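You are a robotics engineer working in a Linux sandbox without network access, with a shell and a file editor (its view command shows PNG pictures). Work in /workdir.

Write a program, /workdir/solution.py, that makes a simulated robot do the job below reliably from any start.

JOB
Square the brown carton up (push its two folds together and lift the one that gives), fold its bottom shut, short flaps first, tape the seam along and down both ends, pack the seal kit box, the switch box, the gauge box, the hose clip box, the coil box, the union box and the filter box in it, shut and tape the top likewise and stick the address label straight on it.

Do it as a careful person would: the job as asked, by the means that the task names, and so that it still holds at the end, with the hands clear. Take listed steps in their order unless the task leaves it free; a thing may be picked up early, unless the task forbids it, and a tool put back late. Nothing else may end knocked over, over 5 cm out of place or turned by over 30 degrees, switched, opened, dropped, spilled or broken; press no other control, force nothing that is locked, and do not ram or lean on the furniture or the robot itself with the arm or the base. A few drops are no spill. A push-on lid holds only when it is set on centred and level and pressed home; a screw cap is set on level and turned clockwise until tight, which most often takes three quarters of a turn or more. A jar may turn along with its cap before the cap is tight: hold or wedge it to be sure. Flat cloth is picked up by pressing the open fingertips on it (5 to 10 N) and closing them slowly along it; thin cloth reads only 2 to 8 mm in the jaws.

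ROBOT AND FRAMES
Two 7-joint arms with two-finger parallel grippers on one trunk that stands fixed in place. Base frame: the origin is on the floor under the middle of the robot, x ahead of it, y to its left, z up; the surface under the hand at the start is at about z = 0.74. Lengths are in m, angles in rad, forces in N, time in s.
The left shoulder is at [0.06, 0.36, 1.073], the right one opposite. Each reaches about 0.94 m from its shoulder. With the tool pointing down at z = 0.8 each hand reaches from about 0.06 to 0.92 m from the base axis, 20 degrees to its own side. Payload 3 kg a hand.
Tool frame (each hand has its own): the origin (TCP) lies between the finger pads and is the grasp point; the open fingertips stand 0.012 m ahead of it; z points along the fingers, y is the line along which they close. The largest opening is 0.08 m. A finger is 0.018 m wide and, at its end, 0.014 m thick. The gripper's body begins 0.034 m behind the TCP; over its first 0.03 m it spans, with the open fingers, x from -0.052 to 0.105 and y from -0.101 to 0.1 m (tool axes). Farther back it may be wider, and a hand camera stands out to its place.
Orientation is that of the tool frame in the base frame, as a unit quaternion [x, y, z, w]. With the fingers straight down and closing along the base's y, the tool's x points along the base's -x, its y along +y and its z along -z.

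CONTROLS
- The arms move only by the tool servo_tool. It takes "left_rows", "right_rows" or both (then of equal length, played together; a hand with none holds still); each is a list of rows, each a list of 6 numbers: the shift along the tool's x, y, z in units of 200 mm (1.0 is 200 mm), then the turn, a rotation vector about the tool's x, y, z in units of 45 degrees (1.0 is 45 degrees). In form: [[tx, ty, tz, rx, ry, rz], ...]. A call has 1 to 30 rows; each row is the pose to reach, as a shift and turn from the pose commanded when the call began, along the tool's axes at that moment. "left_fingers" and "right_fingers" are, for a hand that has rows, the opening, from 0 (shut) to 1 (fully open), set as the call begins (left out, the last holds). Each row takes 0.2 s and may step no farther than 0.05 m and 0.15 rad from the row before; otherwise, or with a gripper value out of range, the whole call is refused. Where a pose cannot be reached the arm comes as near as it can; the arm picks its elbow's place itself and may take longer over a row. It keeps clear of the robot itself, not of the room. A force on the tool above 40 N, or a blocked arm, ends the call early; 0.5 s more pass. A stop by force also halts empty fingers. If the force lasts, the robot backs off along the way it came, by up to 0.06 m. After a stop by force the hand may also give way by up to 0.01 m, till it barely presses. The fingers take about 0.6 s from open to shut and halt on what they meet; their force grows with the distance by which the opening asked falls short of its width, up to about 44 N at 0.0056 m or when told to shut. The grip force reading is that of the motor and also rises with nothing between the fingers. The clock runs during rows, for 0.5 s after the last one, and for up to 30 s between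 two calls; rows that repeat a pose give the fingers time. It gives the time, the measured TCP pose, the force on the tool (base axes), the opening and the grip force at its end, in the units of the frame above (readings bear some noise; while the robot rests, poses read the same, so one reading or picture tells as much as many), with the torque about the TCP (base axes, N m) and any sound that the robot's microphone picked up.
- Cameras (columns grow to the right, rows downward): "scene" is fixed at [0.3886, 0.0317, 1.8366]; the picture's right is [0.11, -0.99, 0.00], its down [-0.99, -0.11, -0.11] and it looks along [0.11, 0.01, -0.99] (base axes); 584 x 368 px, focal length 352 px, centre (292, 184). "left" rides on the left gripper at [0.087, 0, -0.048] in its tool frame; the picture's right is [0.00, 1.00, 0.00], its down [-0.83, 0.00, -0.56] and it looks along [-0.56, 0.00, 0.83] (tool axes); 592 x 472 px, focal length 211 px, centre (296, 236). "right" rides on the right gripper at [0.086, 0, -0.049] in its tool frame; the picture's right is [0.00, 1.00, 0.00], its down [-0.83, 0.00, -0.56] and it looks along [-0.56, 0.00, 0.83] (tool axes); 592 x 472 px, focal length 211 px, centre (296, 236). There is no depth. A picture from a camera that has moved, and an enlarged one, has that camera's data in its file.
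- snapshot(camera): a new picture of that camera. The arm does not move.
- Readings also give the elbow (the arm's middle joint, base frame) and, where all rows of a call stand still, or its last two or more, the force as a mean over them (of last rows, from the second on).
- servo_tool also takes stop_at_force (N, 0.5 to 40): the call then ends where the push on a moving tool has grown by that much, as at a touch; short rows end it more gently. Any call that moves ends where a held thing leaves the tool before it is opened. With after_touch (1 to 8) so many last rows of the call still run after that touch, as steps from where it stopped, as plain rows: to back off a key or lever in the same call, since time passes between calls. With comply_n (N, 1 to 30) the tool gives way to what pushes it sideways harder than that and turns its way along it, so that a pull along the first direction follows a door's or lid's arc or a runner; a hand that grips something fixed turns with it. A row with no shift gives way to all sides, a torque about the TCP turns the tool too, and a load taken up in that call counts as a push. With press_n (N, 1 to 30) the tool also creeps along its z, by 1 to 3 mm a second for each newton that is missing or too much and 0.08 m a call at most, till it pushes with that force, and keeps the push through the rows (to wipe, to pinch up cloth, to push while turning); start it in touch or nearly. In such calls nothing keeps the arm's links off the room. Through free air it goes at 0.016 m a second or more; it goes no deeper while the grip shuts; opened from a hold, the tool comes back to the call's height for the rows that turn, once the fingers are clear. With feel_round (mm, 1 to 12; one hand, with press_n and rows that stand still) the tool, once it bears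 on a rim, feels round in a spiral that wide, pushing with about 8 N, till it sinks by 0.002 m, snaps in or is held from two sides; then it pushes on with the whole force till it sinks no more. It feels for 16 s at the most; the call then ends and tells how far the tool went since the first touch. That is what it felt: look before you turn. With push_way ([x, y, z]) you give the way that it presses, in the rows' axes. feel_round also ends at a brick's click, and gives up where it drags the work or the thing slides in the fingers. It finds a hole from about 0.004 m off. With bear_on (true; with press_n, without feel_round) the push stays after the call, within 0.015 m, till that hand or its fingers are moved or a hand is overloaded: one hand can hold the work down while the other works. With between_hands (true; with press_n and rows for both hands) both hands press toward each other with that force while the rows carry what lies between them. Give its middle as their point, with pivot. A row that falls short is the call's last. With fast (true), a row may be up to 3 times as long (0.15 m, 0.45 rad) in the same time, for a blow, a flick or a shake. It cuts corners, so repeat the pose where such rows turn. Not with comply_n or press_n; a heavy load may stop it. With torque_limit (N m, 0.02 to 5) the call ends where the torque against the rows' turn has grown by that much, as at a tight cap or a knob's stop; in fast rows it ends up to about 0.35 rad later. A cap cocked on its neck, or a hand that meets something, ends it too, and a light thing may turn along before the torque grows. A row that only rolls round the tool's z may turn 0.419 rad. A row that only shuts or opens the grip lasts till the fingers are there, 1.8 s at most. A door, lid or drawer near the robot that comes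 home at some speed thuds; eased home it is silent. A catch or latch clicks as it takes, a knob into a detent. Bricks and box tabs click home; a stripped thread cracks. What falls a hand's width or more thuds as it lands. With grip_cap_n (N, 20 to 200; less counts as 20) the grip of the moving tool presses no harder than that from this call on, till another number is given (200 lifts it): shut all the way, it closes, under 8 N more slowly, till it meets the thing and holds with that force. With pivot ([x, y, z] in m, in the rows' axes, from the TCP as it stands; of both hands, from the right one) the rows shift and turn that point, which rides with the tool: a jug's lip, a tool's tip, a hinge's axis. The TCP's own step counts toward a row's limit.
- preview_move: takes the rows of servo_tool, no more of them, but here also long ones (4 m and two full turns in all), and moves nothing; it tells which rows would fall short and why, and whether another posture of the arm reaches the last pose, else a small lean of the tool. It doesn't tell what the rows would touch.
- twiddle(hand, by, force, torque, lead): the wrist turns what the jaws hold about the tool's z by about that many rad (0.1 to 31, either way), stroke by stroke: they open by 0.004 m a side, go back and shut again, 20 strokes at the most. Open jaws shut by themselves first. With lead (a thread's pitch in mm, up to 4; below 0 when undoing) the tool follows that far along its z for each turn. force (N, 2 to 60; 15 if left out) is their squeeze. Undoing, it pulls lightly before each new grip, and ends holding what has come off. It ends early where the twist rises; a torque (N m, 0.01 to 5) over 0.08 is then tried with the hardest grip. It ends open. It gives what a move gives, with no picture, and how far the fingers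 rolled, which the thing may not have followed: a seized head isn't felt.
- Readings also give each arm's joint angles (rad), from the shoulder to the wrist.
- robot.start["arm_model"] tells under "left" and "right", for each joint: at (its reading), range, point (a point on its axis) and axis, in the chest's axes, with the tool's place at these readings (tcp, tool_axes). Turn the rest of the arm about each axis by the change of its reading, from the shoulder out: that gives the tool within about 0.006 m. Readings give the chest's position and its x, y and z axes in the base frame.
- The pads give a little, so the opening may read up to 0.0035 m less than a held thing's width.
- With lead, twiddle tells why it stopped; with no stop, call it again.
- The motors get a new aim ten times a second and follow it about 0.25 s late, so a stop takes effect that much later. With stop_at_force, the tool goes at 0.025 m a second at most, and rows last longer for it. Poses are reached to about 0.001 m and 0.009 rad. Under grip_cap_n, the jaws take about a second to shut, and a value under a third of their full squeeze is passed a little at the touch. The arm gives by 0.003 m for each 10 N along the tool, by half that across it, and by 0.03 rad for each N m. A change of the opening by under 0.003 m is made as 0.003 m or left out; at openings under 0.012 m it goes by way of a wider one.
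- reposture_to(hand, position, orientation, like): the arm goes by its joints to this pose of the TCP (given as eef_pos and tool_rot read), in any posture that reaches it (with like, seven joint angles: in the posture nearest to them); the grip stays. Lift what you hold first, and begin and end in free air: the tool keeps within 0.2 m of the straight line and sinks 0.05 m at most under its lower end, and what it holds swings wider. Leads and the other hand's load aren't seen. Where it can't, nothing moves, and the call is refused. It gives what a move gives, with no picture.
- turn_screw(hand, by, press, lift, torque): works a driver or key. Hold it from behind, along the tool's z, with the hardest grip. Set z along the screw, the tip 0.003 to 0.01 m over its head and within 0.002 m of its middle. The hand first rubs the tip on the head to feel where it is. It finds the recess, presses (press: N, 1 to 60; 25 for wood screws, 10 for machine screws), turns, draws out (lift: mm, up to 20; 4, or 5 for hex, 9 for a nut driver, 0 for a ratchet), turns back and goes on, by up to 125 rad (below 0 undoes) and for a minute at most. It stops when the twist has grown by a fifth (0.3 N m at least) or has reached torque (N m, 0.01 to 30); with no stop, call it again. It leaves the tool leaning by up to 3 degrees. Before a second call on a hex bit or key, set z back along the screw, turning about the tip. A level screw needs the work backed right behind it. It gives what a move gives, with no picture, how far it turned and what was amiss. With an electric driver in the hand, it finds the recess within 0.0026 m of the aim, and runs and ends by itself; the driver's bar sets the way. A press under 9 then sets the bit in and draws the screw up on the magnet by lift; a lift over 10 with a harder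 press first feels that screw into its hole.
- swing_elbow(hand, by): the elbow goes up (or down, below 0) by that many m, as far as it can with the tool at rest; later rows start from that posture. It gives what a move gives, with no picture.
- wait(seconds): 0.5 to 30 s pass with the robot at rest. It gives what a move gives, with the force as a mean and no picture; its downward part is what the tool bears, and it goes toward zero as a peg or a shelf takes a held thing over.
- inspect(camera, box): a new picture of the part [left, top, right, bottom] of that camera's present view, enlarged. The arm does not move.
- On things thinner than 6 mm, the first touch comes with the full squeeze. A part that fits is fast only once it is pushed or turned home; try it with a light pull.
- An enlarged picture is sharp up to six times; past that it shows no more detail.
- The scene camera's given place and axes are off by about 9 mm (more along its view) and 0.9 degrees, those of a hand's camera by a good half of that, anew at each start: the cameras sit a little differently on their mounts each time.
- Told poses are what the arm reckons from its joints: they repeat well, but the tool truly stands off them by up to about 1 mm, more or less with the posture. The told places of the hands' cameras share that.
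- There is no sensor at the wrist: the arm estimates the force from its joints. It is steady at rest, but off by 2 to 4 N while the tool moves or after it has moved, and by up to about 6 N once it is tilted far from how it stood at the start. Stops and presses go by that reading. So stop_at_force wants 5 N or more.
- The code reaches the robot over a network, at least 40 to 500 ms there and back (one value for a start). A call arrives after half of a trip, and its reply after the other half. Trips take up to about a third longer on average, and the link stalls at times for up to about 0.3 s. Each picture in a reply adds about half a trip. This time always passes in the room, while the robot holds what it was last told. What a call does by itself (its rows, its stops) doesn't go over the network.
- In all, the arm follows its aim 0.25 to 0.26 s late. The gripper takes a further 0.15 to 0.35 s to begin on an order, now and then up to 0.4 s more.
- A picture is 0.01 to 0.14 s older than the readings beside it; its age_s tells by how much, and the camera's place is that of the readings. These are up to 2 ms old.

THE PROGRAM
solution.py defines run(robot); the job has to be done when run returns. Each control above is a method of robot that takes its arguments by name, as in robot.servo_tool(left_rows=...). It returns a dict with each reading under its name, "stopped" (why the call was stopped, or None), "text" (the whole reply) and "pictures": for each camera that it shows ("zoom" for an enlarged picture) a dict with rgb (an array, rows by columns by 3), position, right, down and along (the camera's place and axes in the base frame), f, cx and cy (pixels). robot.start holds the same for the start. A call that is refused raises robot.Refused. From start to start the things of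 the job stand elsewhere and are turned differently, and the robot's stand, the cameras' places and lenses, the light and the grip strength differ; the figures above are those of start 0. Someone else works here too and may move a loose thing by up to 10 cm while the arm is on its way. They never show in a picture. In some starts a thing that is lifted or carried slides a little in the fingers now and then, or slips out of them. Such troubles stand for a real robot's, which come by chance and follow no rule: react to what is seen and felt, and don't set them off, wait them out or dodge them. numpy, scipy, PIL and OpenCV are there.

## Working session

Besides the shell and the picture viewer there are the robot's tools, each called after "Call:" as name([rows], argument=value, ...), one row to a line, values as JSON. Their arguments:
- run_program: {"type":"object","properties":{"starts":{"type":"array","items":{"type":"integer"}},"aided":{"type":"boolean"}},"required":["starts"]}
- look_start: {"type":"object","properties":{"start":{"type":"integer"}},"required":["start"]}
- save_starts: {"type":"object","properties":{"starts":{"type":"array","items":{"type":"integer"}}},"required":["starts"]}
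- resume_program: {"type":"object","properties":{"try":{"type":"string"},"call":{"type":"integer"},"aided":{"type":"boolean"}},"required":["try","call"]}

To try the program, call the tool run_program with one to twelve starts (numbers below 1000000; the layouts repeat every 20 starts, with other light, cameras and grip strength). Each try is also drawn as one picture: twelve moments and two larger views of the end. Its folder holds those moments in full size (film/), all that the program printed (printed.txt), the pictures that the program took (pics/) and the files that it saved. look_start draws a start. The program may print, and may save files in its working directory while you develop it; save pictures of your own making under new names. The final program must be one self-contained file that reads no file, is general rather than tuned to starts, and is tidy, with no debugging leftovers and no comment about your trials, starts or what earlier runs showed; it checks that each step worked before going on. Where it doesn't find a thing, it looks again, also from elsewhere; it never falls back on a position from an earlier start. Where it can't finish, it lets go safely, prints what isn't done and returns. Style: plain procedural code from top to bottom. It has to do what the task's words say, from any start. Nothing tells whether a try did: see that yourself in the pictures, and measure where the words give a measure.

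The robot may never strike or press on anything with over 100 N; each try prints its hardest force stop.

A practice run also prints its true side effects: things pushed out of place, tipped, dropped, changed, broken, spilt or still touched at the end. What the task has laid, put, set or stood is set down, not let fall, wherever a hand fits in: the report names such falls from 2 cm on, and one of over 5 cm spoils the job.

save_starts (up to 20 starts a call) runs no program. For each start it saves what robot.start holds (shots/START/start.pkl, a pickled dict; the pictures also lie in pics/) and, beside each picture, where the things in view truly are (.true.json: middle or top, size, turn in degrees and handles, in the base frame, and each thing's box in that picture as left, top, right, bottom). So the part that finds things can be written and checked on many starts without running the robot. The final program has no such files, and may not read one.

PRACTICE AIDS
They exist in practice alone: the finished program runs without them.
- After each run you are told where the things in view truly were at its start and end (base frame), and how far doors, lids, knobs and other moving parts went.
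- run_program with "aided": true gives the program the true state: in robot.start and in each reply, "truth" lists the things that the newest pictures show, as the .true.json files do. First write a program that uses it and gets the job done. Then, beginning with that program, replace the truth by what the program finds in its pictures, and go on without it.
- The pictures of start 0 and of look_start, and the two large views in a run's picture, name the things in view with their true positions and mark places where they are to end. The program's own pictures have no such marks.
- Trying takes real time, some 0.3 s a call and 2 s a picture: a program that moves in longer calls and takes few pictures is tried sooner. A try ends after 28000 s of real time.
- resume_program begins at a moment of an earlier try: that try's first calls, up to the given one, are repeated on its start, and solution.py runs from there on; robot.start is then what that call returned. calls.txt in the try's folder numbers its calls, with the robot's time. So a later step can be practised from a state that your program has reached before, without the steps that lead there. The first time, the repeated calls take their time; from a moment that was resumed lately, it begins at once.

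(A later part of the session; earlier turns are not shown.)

```bash
cd /workdir && cat src/b_const.py src/e_job.py
```

```text
# ---------------------------------------------------------------- the things

CARD, FLAP, SLOT = 0.0035, 0.086, 0.003
HALF_LONG, HALF_SHORT = 0.12, 0.0853
FLAT_RACK = 2.1                                         # angle between the walls of the flat carton
BOTTOM_RIM, TOP_RIM = TABLE + 0.1865, TABLE + 0.1025    # height of the long flaps' creases, for either end up
CAMERA_OFFSET = 0.0265                                  # a hand fits in the carton this far off its middle
GUN_GRIP, ROLLER, ROLL = 0.055, (0.2327, -0.0364), (0.13, 0.0265)    # from the middle of the gun's handle
ROLLER_RADIUS, ROLL_RADIUS = 0.0115, 0.0543
FEEDER_TOP = TABLE + 0.075
TAPING_YAW, PACKING_YAW, LABEL_YAW = 30, -20, -15

# "stow": the lane, the box's distance from the seam, the hand's lean, the height of what the box
# rests on, and the opening to which the fingers spread to push the box to the carton's end.
BOXES = {
    "seal kit box": {"colour": "orange", "size": (0.090, 0.052, 0.024), "stow": (1, 0.032, 25, 0.0035, 0)},
    "switch box": {"colour": "purple", "size": (0.072, 0.042, 0.028), "stow": (1, 0.036, 25, 0.031, 0.08)},
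    "gauge box": {"colour": "white", "size": (0.055, 0.055, 0.036), "stow": (-1, 0.047, 25, 0.0035, 0.066)},
    "hose clip box": {"colour": "red", "size": (0.060, 0.048, 0.030), "stow": (-1, 0.037, 0, 0.0035, 0)},
    "coil box": {"colour": "blue", "size": (0.052, 0.046, 0.040), "stow": (1, 0.034, 0, 0.0035, 0)},
    "union box": {"colour": "green", "size": (0.058, 0.040, 0.026), "stow": (1, 0.034, 0, 0.0435, 0)},
    "filter box": {"colour": "yellow", "size": (0.042, 0.042, 0.038), "stow": (-1, 0.034, 0, 0.0335, 0)},
}



# ---------------------------------------------------------------- room for the hands

def block(pose, *half_size):
    return np.linalg.inv(pose), np.array(half_size)


def box_block(name, box):
    half = np.array(BOXES[name]["size"]) / 2
    return block(raised(box, TABLE + half[2]), *half)


def carton_block(carton, height):
    return block(raised(carton, TABLE + height / 2), 0.13, 0.095, height / 2)


def fixed_blocks():
    """The table, the label feeder, and the leaflet that leans back at the table's far side."""
    leaflet = shift(state["leaflet"], 0.1, TABLE) @ turn(Y, 37) @ shift(0.05, 0, 0.165)
    return [block(shift(0.6, 0, TABLE - 0.5), 1, 1, 0.5), block(leaflet, 0.05, 0.5, 0.165),
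            block(state["feeder"] @ shift(0.014, 0, TABLE), 0.073, 0.062, FEEDER_TOP - TABLE + 0.012)]


def clearance(points, blocks):
    return min((np.abs(carry(back, points)) - half).max(axis=1).min() for back, half in blocks)


def grid_points(half_x, half_y, heights, count=5):
    spread = np.linspace(-1, 1, count)
    return np.array([[half_x * x, half_y * y, z] for x in spread for y in spread for z in heights])


def hand_points(gap):
    """Points on the fingers, the gripper's body and the camera, in the hand's frame."""
    fingers = [[x, side * (gap / 2 + thick), z] for x in (-0.009, 0, 0.009) for side in (1, -1)
               for thick, z in ((0, 0.012), (0.014, 0.012), (0.024, -0.015))]
    return np.vstack([fingers, grid_points(0.032, 0.1, (-0.034, -0.09)),
                      grid_points(0.0785, 0.03, (-0.034, -0.09)) + CAMERA_OFFSET * X])


def skim(path, points, blocks, margin=0.02):
    """Raise the poses of a path just enough that the hand and its load pass over what is in the way."""
    heights = [next((height for height in np.arange(0, 0.35, 0.01)
                     if clearance(carry(raised(pose, height), points), blocks) > margin), 0.35) for pose in path]
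    return [raised(pose, max(height - 0.03 * max(0, abs(index - other) - 1) for other, height in enumerate(heights)))
            for index, pose in enumerate(path)]


# ---------------------------------------------------------------- the work place

def spot(yaw, left=0.0):
    return ground(state["spot"][0], state["spot"][1] + left, yaw)


def choose_spot():
    """The work place: well on the table, clear of the tape gun, and where both arms reach well."""
    state["spot"] = (float(np.clip(state["edge"] + 0.12, 0.48, 0.54)),
                     float(np.clip(state["gun"][1, 3] + 0.33, -0.18, -0.1)))


# ---------------------------------------------------------------- boxes

def grasp_width(name, box, grasp):
    return float(np.abs(box[:3, :2].T @ grasp[:3, 1]) @ BOXES[name]["size"][:2])


def finger_gap(width):
    return min(0.08, width + 0.018)


def best_grasp(name, box, grasps, blocks):
    """Of the grasps that the left arm reaches, the one with most room round the hand; None if none has any."""
    rated = []
    for index, grasp in enumerate(grasps):
        gap = finger_gap(grasp_width(name, box, grasp))
        room = clearance(np.vstack([carry(raised(grasp, height), hand_points(gap)) for height in (0, 0.05)]), blocks)
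        if room > 0.002:
            slack = plan_posture("left", [raised(grasp, 0.2), grasp])[0]
            if slack > 0.05:
                rated.append((min(room, 0.012) + 0.02 * min(slack, 0.3) - 0.001 * grasp[0, 0] - 0.03 * grasp[2, 2], -index))
    return grasps[-max(rated)[1]] if rated else None


def other_boxes(name):
    return [box_block(other, box) for other, box in state["boxes"].items() if other != name]


def any_grasps(name, box):
    size = BOXES[name]["size"]
    return [box @ turn(Z, yaw) @ shift(0, 0, TABLE + size[2] - 0.004) @ turn(Y, lean) @ down(0, 0, 0)
            for yaw in (0, 180, 90, 270) if yaw % 180 == 0 or size[0] < 0.065 for lean in (0, 15, 28)]


def pick_box(name, grasps_for, blocks):
    """Take a box, looking at it once more from close above. Gives its pose and the grasp."""
    box = state["boxes"][name]
    grasp = best_grasp(name, box, grasps_for(name, box), blocks)
    if grasp is None:
        raise Failed(f"no room to grasp the {name}")
    offset, width = np.linalg.inv(box) @ grasp, grasp_width(name, box, grasp)
    travel("left", raised(grasp, TABLE + 0.265 - grasp[2, 3]), grasp)
    go("left", raised(grasp, 0.075), grip=finger_gap(width))
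    box = confirm_box(name)
    grasp = box @ offset
    go("left", raised(grasp, 0.03), step=0.02)
    if go("left", grasp, step=0.005, touch=12):
        raise Failed(f"the fingers came down on something at the {name}")
    set_grip("left", 0)
    if not -0.006 < opening("left") - width < 0.003:
        raise Failed(f"the fingers did not close on the {name}")
    return box, grasp


def free_place(name):
    """A place on the table to the left of the work, as far as can be from the other boxes."""
    others = np.array([box[:2, 3] for other, box in state["boxes"].items() if other != name] + [[9, 9]])
    places = [(x, y) for x in np.arange(state["edge"] + 0.06, state["leaflet"] - 0.13, 0.015)
              for y in np.arange(state["spot"][1] + 0.27, state["side"] - 0.06, 0.015)]
    return max(places, key=lambda place: min(np.linalg.norm(others - place, axis=1).min(), 0.11)
               - 0.03 * np.hypot(place[0] - 0.5, place[1] - 0.25))


def move_aside(name, blocks):
    box, grasp = pick_box(name, any_grasps, blocks + other_boxes(name))
    x, y = free_place(name)
    goal = shift(x - box[0, 3], y - box[1, 3], 0.001) @ grasp
    go("left", raised(grasp, 0.02), raised(grasp, 0.06), raised(goal, 0.06), raised(goal, 0.012), goal,
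       step=[0.012, 0.02, 0.03, 0.02, 0.004])
    set_grip("left", finger_gap(opening("left")))
    go("left", raised(goal, 0.2), step=0.03)
    state["boxes"][name] = shift(x - box[0, 3], y - box[1, 3], 0) @ box


def in_the_way(name):
    """Whether a box lies where the carton is to be worked on, or where it could not be taken later."""
    box, flat = state["boxes"][name], state["carton"]
    low = [TABLE + 0.01]
    sleeve, finger = grid_points(0.137, 0.125, low, 15), grid_points(0.012, 0.012, low) + 0.133 * Y
    swept = [carry(blend(flat, spot(0), part), np.vstack([sleeve, finger])) for part in steps(0, 1, 10)]
    swept += [carry(spot(yaw), grid_points(0.135, 0.1, low, 15)) for yaw in range(0, 180, 20)]
    if clearance(np.vstack([carry(flat, finger)] + swept), [box_block(name, box)]) < 0.004:
        return True
    later = [box_block(other, state["boxes"][other]) for other in list(BOXES)[list(BOXES).index(name) + 1:]]
    return best_grasp(name, box, box_grasps(name, box), fixed_blocks() + later + [carton_block(spot(PACKING_YAW), 0.19)]) is None


def clear_space():
    for name in BOXES:
        if in_the_way(name):
            carry_out(f"move the {name} aside", lambda: move_aside(name, fixed_blocks()),
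                      lambda: see_box(name) and not in_the_way(name))


def pack_box(name):
    place_carton(spot(PACKING_YAW), TOP_RIM)
    blocks = fixed_blocks() + [carton_block(state["carton"], 0.19)]
    box = state["boxes"][name]
    if best_grasp(name, box, box_grasps(name, box), blocks + other_boxes(name)) is None:
        move_aside(name, blocks)
    box, grasp = pick_box(name, box_grasps, blocks + other_boxes(name))
    stow_box(name, box, grasp, state["carton"], blocks + other_boxes(name))


def is_packed(name):
    if see_inside(name):
        del state["boxes"][name]
        return True
    if not see_box(name):
        raise Failed(f"the {name} is nowhere to be seen")
    return False


# ---------------------------------------------------------------- the job

def back_off():
    """Let go and lift both hands clear of the work."""
    for hand in HANDS:
        pose = state["aim"][hand]
        if pose[2, 3] < TABLE + 0.35:
            set_grip(hand, min(0.08, opening(hand) + 0.015))
            back = pose @ shift(0, 0, -0.025)
            go(hand, back, raised(back, max(0, TABLE + 0.35 - back[2, 3])), step=[0.008, 0.025])
        park(hand)


def carry_out(task, step, done):
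    """Do a step, and again if need be, till the cameras show that it worked."""
    for _ in range(4):
        try:
            step()
        except Failed as failure:
            print(f"While trying to {task}: {failure}.")
            back_off()
        if done():
            return
    raise Failed(f"could not {task}")


def stands_at(goal):
    carton = state["carton"]
    return apart(carton, goal)[0] < 0.025 and abs(wrap(yaw_of(carton) - yaw_of(goal), 180)) < 7


def place_carton(goal, rim):
    """Bring the standing carton to a pose: by a long flap while they stand up, else between the hands."""
    def step():
        carton = state["carton"] @ turn(Z, 180 * round(wrap(yaw_of(goal) - yaw_of(state["carton"])) / 180))
        (swivel if max(state["long"]) < 20 else shift_carton)(carton, goal, rim)

    if not stands_at(goal):
        carry_out("bring the carton into place", step, lambda: see_carton({state["lie"]: goal}) and stands_at(goal))
    state["carton"] = state["carton"] @ turn(Z, 180 * round(wrap(yaw_of(goal) - yaw_of(state["carton"])) / 180))


def work_at(task, goal, rim, action, done):
    """Do something to the standing carton at a given pose, and look at the outcome."""
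    def step():
        place_carton(goal, rim)
        action(state["carton"])

    carry_out(task, step, lambda: see_carton({state["lie"]: state["carton"]}) and done())


def square_carton():
    carry_out("square the carton up", lambda: square_up(state["carton"], min(state["rack"], 78), spot(0)),
              lambda: see_carton({"lying": spot(0)}) and abs(state["rack"] - 90) < 8)


def stand_carton():
    carry_out("stand the carton bottom up", lambda: stand_up(state["carton"], spot(0)),
              lambda: see_carton({"bottom up": spot(90), "lying": spot(0)}) == "bottom up")


def shut_bottom():
    def fold_long(carton):
        if max(state["long"]) < 15:
            crease_short_flaps(carton)
        fold_long_flaps(carton, BOTTOM_RIM)

    work_at("fold the short bottom flaps", spot(90), BOTTOM_RIM,
            lambda carton: fold_short_flaps(carton, BOTTOM_RIM, 3), lambda: min(state["short"]) > 35)
    work_at("fold the long bottom flaps", spot(TAPING_YAW), BOTTOM_RIM, fold_long, lambda: min(state["long"]) > 35)


def tape_seam(end, goal, rim):
    def tape(carton):
        run_tape(carton, rim)

    work_at(f"tape the {end}", goal, rim, tape, lambda: min(state["long"]) > 80 and see_tape(rim))


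def tape_bottom():
    tape_seam("bottom", spot(TAPING_YAW), BOTTOM_RIM)


def turn_over():
    def step():
        place_carton(spot(0), BOTTOM_RIM)
        turn_on_end(state["carton"], spot(0))

    carry_out("tip the carton on its end", step,
              lambda: see_carton({"on end": spot(0), "bottom up": spot(0)}) == "on end")
    carry_out("stand the carton upright", lambda: turn_upright(state["carton"], spot(PACKING_YAW)),
              lambda: see_carton({"upright": spot(PACKING_YAW), "on end": spot(0)}) == "upright")


def pack_boxes():
    for name in BOXES:
        carry_out(f"pack the {name}", lambda: pack_box(name), lambda: is_packed(name))


def top_spot(yaw):
    return ground(state["spot"][0], -0.07, yaw)


def shut_top():
    work_at("fold the short top flaps", top_spot(-90), TOP_RIM,
            lambda carton: fold_short_flaps(carton, TOP_RIM, 15), lambda: min(state["short"]) > 35)
    work_at("fold the long top flaps", top_spot(TAPING_YAW), TOP_RIM, fold_top_long_flaps, lambda: min(state["long"]) > 30)


def tape_top():
    tape_seam("top", top_spot(TAPING_YAW), TOP_RIM)


def stick_label():
    def step():
        place_carton(top_spot(LABEL_YAW), TOP_RIM)
        lay_label(state["carton"])

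    carry_out("stick the label on", step, lambda: see_carton({"upright": state["carton"]}) and see_label_on_carton())
    press_label(state["label"])


STAGES = [
    ("looking the table over", survey),
    ("making room", clear_space),
    ("squaring the carton up", square_carton),
    ("standing it bottom up", stand_carton),
    ("folding the bottom shut", shut_bottom),
    ("taping the bottom", tape_bottom),
    ("turning the carton over", turn_over),
    ("packing the boxes", pack_boxes),
    ("folding the top shut", shut_top),
    ("taping the top", tape_top),
    ("sticking the label on", stick_label),
]


def run(robot):
    begin(robot)
    for index, (_, stage) in enumerate(STAGES):
        try:
            stage()
        except Failed as failure:
            print(f"Stopped: {failure}. Not done: {', '.join(name for name, _ in STAGES[index:])}.")
            return
    print("The carton is packed, taped and labelled.")
```

```bash
cd /workdir && cat src/c_steps.py
```

```text
# ---------------------------------------------------------------- the carton's walls

def both(pose_for, *values):
    """Paths for the two hands from a function of the hand's side and each of the values."""
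    return {hand: [pose_for(side, value) for value in values] for hand, side in HANDS.items()}


def travel_both(paths):
    for hand, path in paths.items():
        travel(hand, *path)


def square_up(flat, first, goal):
    """Squeeze the two folds together, lift the right one, and bend the walls past square so that they stay."""
    def frame(angle):
        return blend(flat, goal, np.clip((angle - first - 13) / max(3, 68 - first), 0, 1))

    def lifting(angle, squeeze, lean=0):
        fold = shift(0, -HALF_LONG - 0.17 * cos(angle) - CARD * sin(angle) + squeeze,
                     TABLE + 0.0036 + 0.17 * sin(angle))
        return frame(angle) @ fold @ turn(X, -lean) @ down(0, -0.0125, 0.0055)

    def backing(angle, squeeze):
        climb = max(angle, 48)
        across = 0.066 * (cos(48) - cos(climb)) + CARD * (sin(climb) - sin(48))
        up = 0.066 * (sin(climb) - sin(48)) + CARD * (cos(climb) - cos(48)) + np.interp(angle, [10, 20], [0, 0.001])
        return frame(angle) @ down(0, HALF_LONG + 0.009 - squeeze + across, TABLE + 0.0126 + up, -90)

    def bending(angle, lean, depth):
        edge = shift(0, -0.0305 - 0.17 * cos(angle), TABLE + 0.007 + 0.17 * sin(angle) - depth)
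        return goal @ edge @ turn(X, -lean) @ down(0, -0.095, -0.034)

    def fingers(side, angle, squeeze=None):
        squeeze = np.interp(angle, [10, 20, 40], [0.0108, 0.0034, 0.0013]) if squeeze is None else squeeze
        return backing(angle, squeeze) if side > 0 else lifting(angle, squeeze)

    def beside(*heights):
        return both(lambda side, height: raised(fingers(side, first, -0.006), height), *heights)

    opened = both(fingers, *[angle for angle in (*steps(2, 20, 12), *steps(20, 86, 16)) if angle > first])
    travel_both({hand: beside(0.16, 0)[hand] + opened[hand][-1:] for hand in HANDS})
    move(beside(0.08), grip=0)
    confirm_carton(*HANDS)
    move(beside(0.012, 0), step=[0.03, 0.002])
    move(both(fingers, first), step=0.003)
    move(opened)
    go("right", lifting(86, 0.0013, 20), bending(86, 28, 0.013), step=[0.006, 0.003])
    left = state["aim"]["left"]
    go("left", shift(0, 0.04, 0.06) @ left, shift(0, 0.17, 0.2) @ left)
    go("right", *[bending(angle, np.interp(angle, [100, 125], [28, 35]), np.interp(angle, [100, 140], [0.013, 0.005]))
                  for angle in steps(86, 133, 16)])
    call("wait", seconds=20)
    go("right", *[bending(angle, 35, 0.003) for angle in steps(133, 88.5, 24)])
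    right = state["aim"]["right"]
    go("right", raised(right, 0.02), shift(0, -0.08, 0.12) @ right, step=[0.005, 0.045])
    park()


def clamp(middle, roll, half_gap):
    """Both hands' poses, nearly level, with their fingertips on either side of a point."""
    return {hand: middle @ turn(Y, roll) @ shift(0, side * half_gap, 0)
            @ tool([0, 0, 0], [0, -side * cos(10), -sin(10)], Z) @ shift(-0.006, 0, -0.012)
            for hand, side in HANDS.items()}


def clamp_paths(*stations):
    return {hand: [clamp(*station)[hand] for station in stations] for hand in HANDS}


def quarter_turn(start, end, rolls, half_width, lift, spread):
    """Clamp the carton between the hands, lift it, roll it by a right angle and set it down."""
    first, last = rolls
    tight, near, loose = half_width - 0.005, half_width + 0.008, half_width + 0.035
    top = blend(raised(start, lift), raised(end, lift), 0)
    top[2, 3] = max(start[2, 3], end[2, 3]) + lift
    over = raised(end, top[2, 3] - end[2, 3])
    move(clamp_paths((start, first, loose), (start, first, near), (start, first, tight)),
         step=[0.045, 0.012, 0.002], grip=spread)
    move(clamp_paths((raised(start, 0.02), first, tight), (top, first, tight)), step=[0.008, 0.02])
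    move(clamp_paths(*[(blend(top, over, part), first + part * (last - first), tight) for part in steps(0, 1, 16)]))
    move(clamp_paths((raised(end, 0.012), last, tight), (end, last, tight), (end, last, near), (end, last, loose)),
         step=[0.02, 0.002, 0.004, 0.015])


def tip_over(start, end, rolls, half_width, lift, spread=0.06):
    """One quarter turn, from the hands' waiting places and back."""
    wide = half_width + 0.08
    course = clamp_paths((raised(start, 0.17), rolls[0], wide), (start, rolls[0], half_width),
                         (raised(end, lift), np.mean(rolls), half_width), (end, rolls[1], half_width))
    travel_both(course)
    confirm_carton(*HANDS)
    quarter_turn(start, end, rolls, half_width, lift, spread)
    move(clamp_paths((raised(end, 0.17), rolls[1], wide)))
    park()


def stand_up(sleeve, goal):
    """Turn the lying sleeve so that the flaps which point at the robot point up."""
    height = TABLE + 0.138
    above_middle = height - TABLE - HALF_SHORT - CARD
    tip_over(sleeve @ shift(-0.008, -0.003, height), goal @ shift(above_middle, 0, TABLE + 0.144),
             (-45, 45), HALF_LONG + CARD, 0.075)


def shift_carton(carton, goal, rim):
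    """Carry a carton that has no flap to hold it by a short way, without turning it over."""
    height, roll = (shift(0, 0, TABLE + 0.136), 25) if rim == BOTTOM_RIM else (shift(0, 0, TABLE + 0.0875), 5)
    tip_over(carton @ height, goal @ height, (roll, roll), HALF_SHORT + CARD, 0.02)


def turn_on_end(carton, goal):
    tip_over(carton @ shift(-0.03, 0, TABLE + 0.136), goal @ shift(0, 0, TABLE + 0.1535),
             (-45, 45), HALF_SHORT + CARD, 0.06)


def turn_upright(on_end, goal):
    tip_over(on_end @ shift(-0.035, 0, TABLE + 0.1685), goal @ shift(0.045, 0, TABLE + 0.0875),
             (-85, 5), HALF_SHORT + CARD, 0.045)


def swivel(carton, goal, rim):
    """Pinch an upright long flap with the left hand and slide the carton round to a new place."""
    options = []
    for side in (1, -1):
        for yaw in (0, 180):
            pinch = down(0, side * (HALF_SHORT + CARD / 2), rim + FLAP - 0.014, yaw)
            path = [raised(carton @ pinch, 0.1)] + [blend(carton, goal, part) @ pinch for part in (0, 0.5, 1)]
            options.append((plan_posture("left", path)[0], len(options), pinch, path))
    pinch, path = max(options)[2:]
    travel("left", *path)
    confirm_carton("right")
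    go("left", path[0], path[1], step=0.02, grip=0.045)
    set_grip("left", 0)
    distance, angle = apart(carton, goal)
    go("left", *[blend(carton, goal, part) @ pinch for part in steps(0, 1, 2 + int(angle / 0.09 + distance / 0.015))])
    set_grip("left", 0.045)
    go("left", raised(goal @ pinch, 0.12))
    park()


# ---------------------------------------------------------------- flaps

def flap_push(frame, hinge, side, angle, reach, gap=0.0, along=0.0):
    """Shut fingers, leaning outward, on the outside of a flap whose hinge runs along the frame's x."""
    half_width, height = hinge
    hand = tool([0, 0, 0], [0, -side, -1], -X)
    normal = np.array([0, side * cos(angle), sin(angle)])
    clear = CARD + gap + 0.012 * abs(normal @ hand[:3, 2]) + 0.0115 * abs(normal @ hand[:3, 1])
    point = [along, side * (half_width - reach * sin(angle)), height + reach * cos(angle)] + clear * normal
    return frame @ shift(*point) @ hand


def fold_pair(frame, hinge, along, furthest, seconds):
    """Fold two opposite flaps together, hold them till the creases take, and let them rise again."""
    def push(side, angle, gap=0.0):
        return flap_push(frame, hinge, side, angle, np.interp(angle, [45, 90, 135], [0.061, 0.05, 0.04]), gap, along)

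    hover = both(lambda side, height: raised(push(side, 0, 0.07), height), 0.11)
    course = both(push, 0, furthest)
    travel_both({hand: hover[hand] + course[hand] for hand in HANDS})
    move(both(lambda side, gap: push(side, 0, gap), 0.03, 0.008), step=[0.045, 0.015], grip=0)
    move(both(push, *steps(-4, furthest, 26)))
    call("wait", seconds=seconds)
    move(both(push, *steps(furthest, 30, 10)))
    move(hover)
    park()


def fold_short_flaps(carton, rim, seconds):
    across = carton @ turn(Z, 90 if yaw_of(carton) < 0 else -90)
    fold_pair(across, (HALF_LONG, rim - CARD), 0.028, 110, seconds)


def fold_long_flaps(carton, rim):
    fold_pair(carton, (HALF_SHORT, rim), 0.0, 92, 10)


def crease_short_flaps(carton):
    """Bend both short flaps far into the empty carton with the gripper's body, so that they rest level."""
    def at(height):
        return carton @ down(0, -CAMERA_OFFSET, BOTTOM_RIM + height - 0.034, -90)

    travel("left", at(0.2), at(-0.047))
    go("left", at(0.12), at(0.05), at(-0.0465), step=[0.045, 0.012, 0.005], grip=0)
    call("wait", seconds=15)
    go("left", at(0.015), at(0.2), step=[0.004, 0.03])
    park()


def fold_top_long_flaps(carton):
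    """The left hand keeps the short flaps down till the right one has brought a long flap over them."""
    def holding(height, back=0.0):
        hand = tool([0, -0.006, TOP_RIM + 0.0137 + height], [0, -sin(27), -cos(27)], -Y)
        return carton @ hand @ shift(0, 0, -back)

    def leading(angle, gap=0.0):
        lean = np.interp(angle, [50, 85], [80, 45])
        hand = tool([0, 0, 0], [0, sin(lean), -cos(lean)], Z)
        normal = np.array([0, -cos(angle), sin(angle)])
        reach = np.interp(angle, [0, 20, 40, 50, 70], [0.07, 0.065, 0.052, 0.046, 0.05])
        clear = CARD + gap + 0.012 * abs(normal @ hand[:3, 2]) + 0.008 * abs(normal @ hand[:3, 0])
        return carton @ shift(*([0.05, reach * sin(angle) - HALF_SHORT, TOP_RIM + reach * cos(angle)] + clear * normal)) @ hand

    def following(angle, gap=0.0):
        return flap_push(carton, (HALF_SHORT, TOP_RIM), 1, angle, np.interp(angle, [45, 90], [0.065, 0.05]), gap, -0.03)

    travel("left", holding(0.15), holding(0))
    go("left", holding(0.045), holding(-0.004), step=[0.02, 0.005], grip=0.08)
    travel("right", raised(leading(0, 0.08), 0.12), leading(0), leading(90))
    go("right", leading(0, 0.05), leading(0, 0.008), step=[0.045, 0.015], grip=0.08)
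    go("right", *[leading(angle) for angle in steps(-4, 50, 16)])
    go("left", holding(0.01), holding(0.03, 0.02), holding(0.16, 0.03), step=[0.005, 0.01, 0.04])
    go("right", *[leading(angle) for angle in steps(50, 90, 10)], leading(90, -0.004))
    travel("left", raised(following(0, 0.07), 0.13), following(0), following(90))
    go("left", following(0, 0.03), following(0, 0.008), step=[0.045, 0.015], grip=0)
    go("left", *[following(angle) for angle in steps(-4, 92, 24)])
    call("wait", seconds=10)
    angles = steps(90, 30, 10)
    move({"left": [following(angle) for angle in angles] + [raised(following(0, 0.05), 0.12)],
          "right": [leading(angle) for angle in angles] + [raised(leading(0, 0.05), 0.14)]})
    park()


# ---------------------------------------------------------------- tape

def gun_grasp(gun):
    return gun @ down(GUN_GRIP, 0, TABLE + 0.027)


def gun_points():
    """Points on the hand and the tape gun in it, in the hand's frame."""
    rounds = [(ROLLER, 0.014), (ROLL, ROLL_RADIUS), ((-0.055, 0), 0.014), ((0.195, 0), 0.03)]
    gun = [[GUN_GRIP - u - radius * cos(angle), v + radius * sin(angle), z]
           for (u, v), radius in rounds for angle in range(0, 360, 30) for z in (-0.031, 0.027)]
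    return np.vstack([gun, hand_points(0.022)])


def swing_gun(end, carton, top):
    """Carry the gun to a pose, as low over the table and the things on it as is safe."""
    start = state["aim"]["right"]
    path = [blend(start, end, part) for part in steps(0, 1, 18)]
    go("right", *skim(path, gun_points(), fixed_blocks() + [carton_block(carton, top - TABLE)]), end, step=0.035)


def take_gun():
    """Take the tape gun by its handle, looking at it from above and once more from close by."""
    travel("right", raised(gun_grasp(state["gun"]), 0.25), gun_grasp(state["gun"]))
    see_gun()
    go("right", raised(gun_grasp(state["gun"]), 0.1), grip=0.05)
    confirm_gun()
    grasp = gun_grasp(state["gun"])
    go("right", raised(grasp, 0.035), step=0.03)
    if go("right", grasp, step=0.006, touch=12):
        raise Failed("the fingers came down on something at the tape gun")
    set_grip("right", 0)
    if not 0.016 < opening("right") < 0.026:
        raise Failed("the fingers did not close on the tape gun's handle")
    go("right", raised(grasp, 0.025), step=0.01)


def lay_gun_down():
    grasp = gun_grasp(state["gun home"])
    go("right", raised(grasp, 0.015), step=0.02)
    go("right", raised(grasp, -0.003), step=0.004, touch=8)
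    set_grip("right", 0.05)
    state["gun"] = state["gun home"]
    go("right", raised(grasp, 0.25))


def steadying(carton, top, height):
    """The left hand's open fingertips on the left edge of the shut carton."""
    return carton @ tool([0.02, 0.074, top + 0.0135 + height], [0, -sin(22), -cos(22)], Y)


def run_tape(carton, rim):
    """Roll tape up the far end, along the seam and down the near end, and tip the blade through it."""
    top, end = rim + CARD, HALF_LONG + CARD + ROLLER_RADIUS

    def gun(x, height, lean):
        roller = tool([x, 0, top + height], Y, [-cos(lean), 0, sin(lean)])
        return carton @ roller @ shift(ROLLER[0] - GUN_GRIP, -ROLLER[1], 0)

    def holding(height):
        return carton @ down(-0.08, 0, top + 0.012 + height)

    def roll(*stations):
        go("right", *[gun(*station[:3]) for station in stations], step=[station[3] for station in stations])

    on_top = ROLLER_RADIUS
    travel("left", holding(0.16), holding(0))
    go("left", holding(0.06), holding(-0.008), step=[0.03, 0.005], grip=0.08)
    take_gun()
    swing_gun(gun(end + 0.02, 0.04, 92), carton, top)
    roll((end + 0.015, -0.055, 92, 0.02), (end - 0.008, -0.055, 92, 0.004))
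    roll((end - 0.008, -0.008, 92, 0.006), (end - 0.004, on_top + 0.006, 92, 0.004),
         (0.114, on_top + 0.004, 92, 0.004), (0.114, on_top, 92, 0.002))
    roll((0.025, on_top, 98, 0.008))
    go("left", holding(0.03), carton @ down(-0.08, 0.14, top + 0.11), step=[0.01, 0.04])
    go("left", carton @ shift(-0.05, 0.09, 0) @ np.linalg.inv(carton) @ steadying(carton, top, 0.1),
       steadying(carton, top, 0.02), steadying(carton, top, -0.009), step=[0.045, 0.03, 0.003], grip=0.06)
    roll((-0.04, on_top, 70, 0.008), (-0.116, on_top - 0.001, 45, 0.006))
    roll((-end - 0.014, on_top + 0.002, 30, 0.005), (-end - 0.014, -0.014, 12, 0.005), (0.001 - end, -0.014, 12, 0.003))
    roll((0.001 - end, -0.04, 12, 0.005), (0.001 - end, -0.072, 24, 0.005))
    roll((-0.002 - end, -0.072, 52, 0.004), (-0.03 - end, -0.072, 50, 0.005))
    go("right", gun(-0.025 - end, -0.06, 85) @ shift(0, 0, -0.13), step=0.03)
    swing_gun(raised(gun_grasp(state["gun home"]), 0.025), carton, top)
    lay_gun_down()
    go("left", steadying(carton, top, 0.03), carton @ shift(0, 0.1, 0) @ np.linalg.inv(carton) @ steadying(carton, top, 0.15),
       step=[0.01, 0.045])
    park()


# ---------------------------------------------------------------- boxes

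def box_grasps(name, box):
    """The ways to take a box across its width, offset so that it lands in its lane."""
    size, (_, lane_y, _, _, _) = BOXES[name]["size"], BOXES[name]["stow"]
    yaws = (0, 180) if size[0] - size[1] > 0.003 else (0, 90, 180, 270)
    return [box @ turn(Z, yaw) @ down(CAMERA_OFFSET - lane_y, 0, TABLE + size[2]) for yaw in yaws]


def upright_path(start, end, first_yaw, last_yaw):
    """Level poses from one point to another, turning about the vertical between two given yaws."""
    count = 1 + int(max(abs(last_yaw - first_yaw) / 8, apart(start, end)[0] / 0.025))
    return [down(*(start[:3, 3] + part * (end[:3, 3] - start[:3, 3])), first_yaw + part * (last_yaw - first_yaw))
            for part in steps(0, 1, count)]


def hand_yaw(pose):
    """The yaw of an upright left hand, unwrapped to the range of its wrist."""
    return wrap(yaw_of(pose @ np.linalg.inv(down(0, 0, 0))) + 70) - 70


def stow_box(name, box, grasp, carton, blocks):
    """Carry the held box into the carton, set it down in its lane and push it to the end if it goes there."""
    (length, width, height), (lane, _, lean, support, push) = BOXES[name]["size"], BOXES[name]["stow"]

    def at(x, z, tilt=0):
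        return carton @ shift(x, lane * CAMERA_OFFSET, z) @ turn(Y, tilt) @ down(0, 0, 0, 90 * lane)

    x = -0.031 if lean else 0.0
    low = max(TABLE + 0.033 + 0.002 * bool(lean), TABLE + support + height * cos(lean) + width / 2 * sin(lean) + 0.002)
    clear = TABLE + 0.265
    load = carry(np.linalg.inv(grasp) @ box, grid_points(length / 2, width / 2, [TABLE], 3))
    path = upright_path(grasp, at(0, grasp[2, 3]), hand_yaw(grasp), yaw_of(carton) + 90 * lane)
    path = skim([grasp] + path, np.vstack([load, hand_points(width)]), blocks)
    go("left", raised(grasp, 0.02), *path, step=[0.012] + [0.04] * len(path))
    go("left", at(0, TABLE + 0.16), at(x, low + 0.05, lean), at(x, low + 0.015, lean), at(x, low, lean),
       step=[0.03, 0.012, 0.02, 0.004])
    set_grip("left", width + 0.012)
    go("left", at(x + 0.02 * sin(lean), low + 0.025, lean), step=0.01)
    if push:
        go("left", at(0.003, TABLE + support + height + 0.025), step=0.02)
        set_grip("left", 0)
        go("left", at(0.003, TABLE + 0.034), at(-0.006, TABLE + 0.034), step=[0.01, 0.004])
        for gap in steps(0, push, 4):
            go("left", grip=gap)
        go("left", at(0, TABLE + 0.06), step=0.01)
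    elif lean:
        go("left", at(x, low + 0.05, lean), step=0.02)
    go("left", at(0, TABLE + 0.16), at(0, clear), step=[0.015, 0.03])


# ---------------------------------------------------------------- label

def label_pinch(back=0.0, height=0.0):
    tip = tool([-0.034 - back, 0, FEEDER_TOP + 0.018 + height], [cos(40), 0, -sin(40)], -Y)
    return state["label"] @ tip @ shift(0, 0, -0.012)


def label_over(carton, x, height):
    """The hand that holds the label steeply over the right flap, the label's crease at x and this height."""
    crease = tool([x - 0.015, -0.044, TOP_RIM + CARD + height], [cos(60), 0, -sin(60)], -Y)
    return carton @ crease @ shift(0, 0, -0.034)


def take_label(carton):
    """Pinch the end that overhangs the feeder and lift the label off."""
    travel("right", label_pinch(0.03, 0.08), label_pinch(0.03), label_pinch(), label_pinch(0, 0.1),
           label_over(carton, 0.05, 0.1), label_over(carton, -0.04, 0), wrist_over=True)
    confirm_label()
    go("right", label_pinch(0.03), label_pinch(0, -0.008), label_pinch(), step=[0.03, 0.008, 0.004], grip=0.05)
    set_grip("right", 0)
    go("right", label_pinch(0, 0.03), label_pinch(0, 0.11), step=[0.006, 0.025])


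def lay_label(carton):
    """Touch the label's far end down, unroll it toward the hand and draw the fingers off the glue."""
    top = TOP_RIM + CARD
    see_label()
    travel("left", steadying(carton, top, 0.14), steadying(carton, top, 0))
    go("left", steadying(carton, top, 0.02), steadying(carton, top, -0.008), step=[0.04, 0.003], grip=0.06)
    take_label(carton)
    go("right", label_over(carton, 0.045, 0.1), step=0.025)
    go("right", *[label_over(carton, 0.076 - 0.076 * cos(angle), 0.076 * sin(angle) + 0.002)
                  for angle in steps(70, 0, 18)], step=0.02)
    set_grip("right", 0.03)
    go("right", label_over(carton, -0.015, -0.004), label_over(carton, -0.04, 0.03), label_over(carton, -0.04, 0.15),
       step=[0.004, 0.006, 0.03])
    go("left", steadying(carton, top, 0.03), shift(0, 0.08, 0) @ steadying(carton, top, 0.15), step=[0.01, 0.045])
    park()


def press_label(label):
    """Dab the label down from end to end."""
    def at(x, height):
        return label @ down(x, 0, TOP_RIM + CARD + 0.012 + height)

    travel("right", at(0.046, 0.15), at(0.046, 0), at(-0.046, 0))
    go("right", at(0.046, 0.015), grip=0.035)
    for x in (0.046, 0.028, 0, -0.028, -0.046):
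        go("right", at(x, 0.012), at(x, -0.004), at(x, -0.004), at(x, 0.012), step=[0.02, 0.004, 0.004, 0.008])
    go("right", at(-0.046, 0.15))
    park()
```

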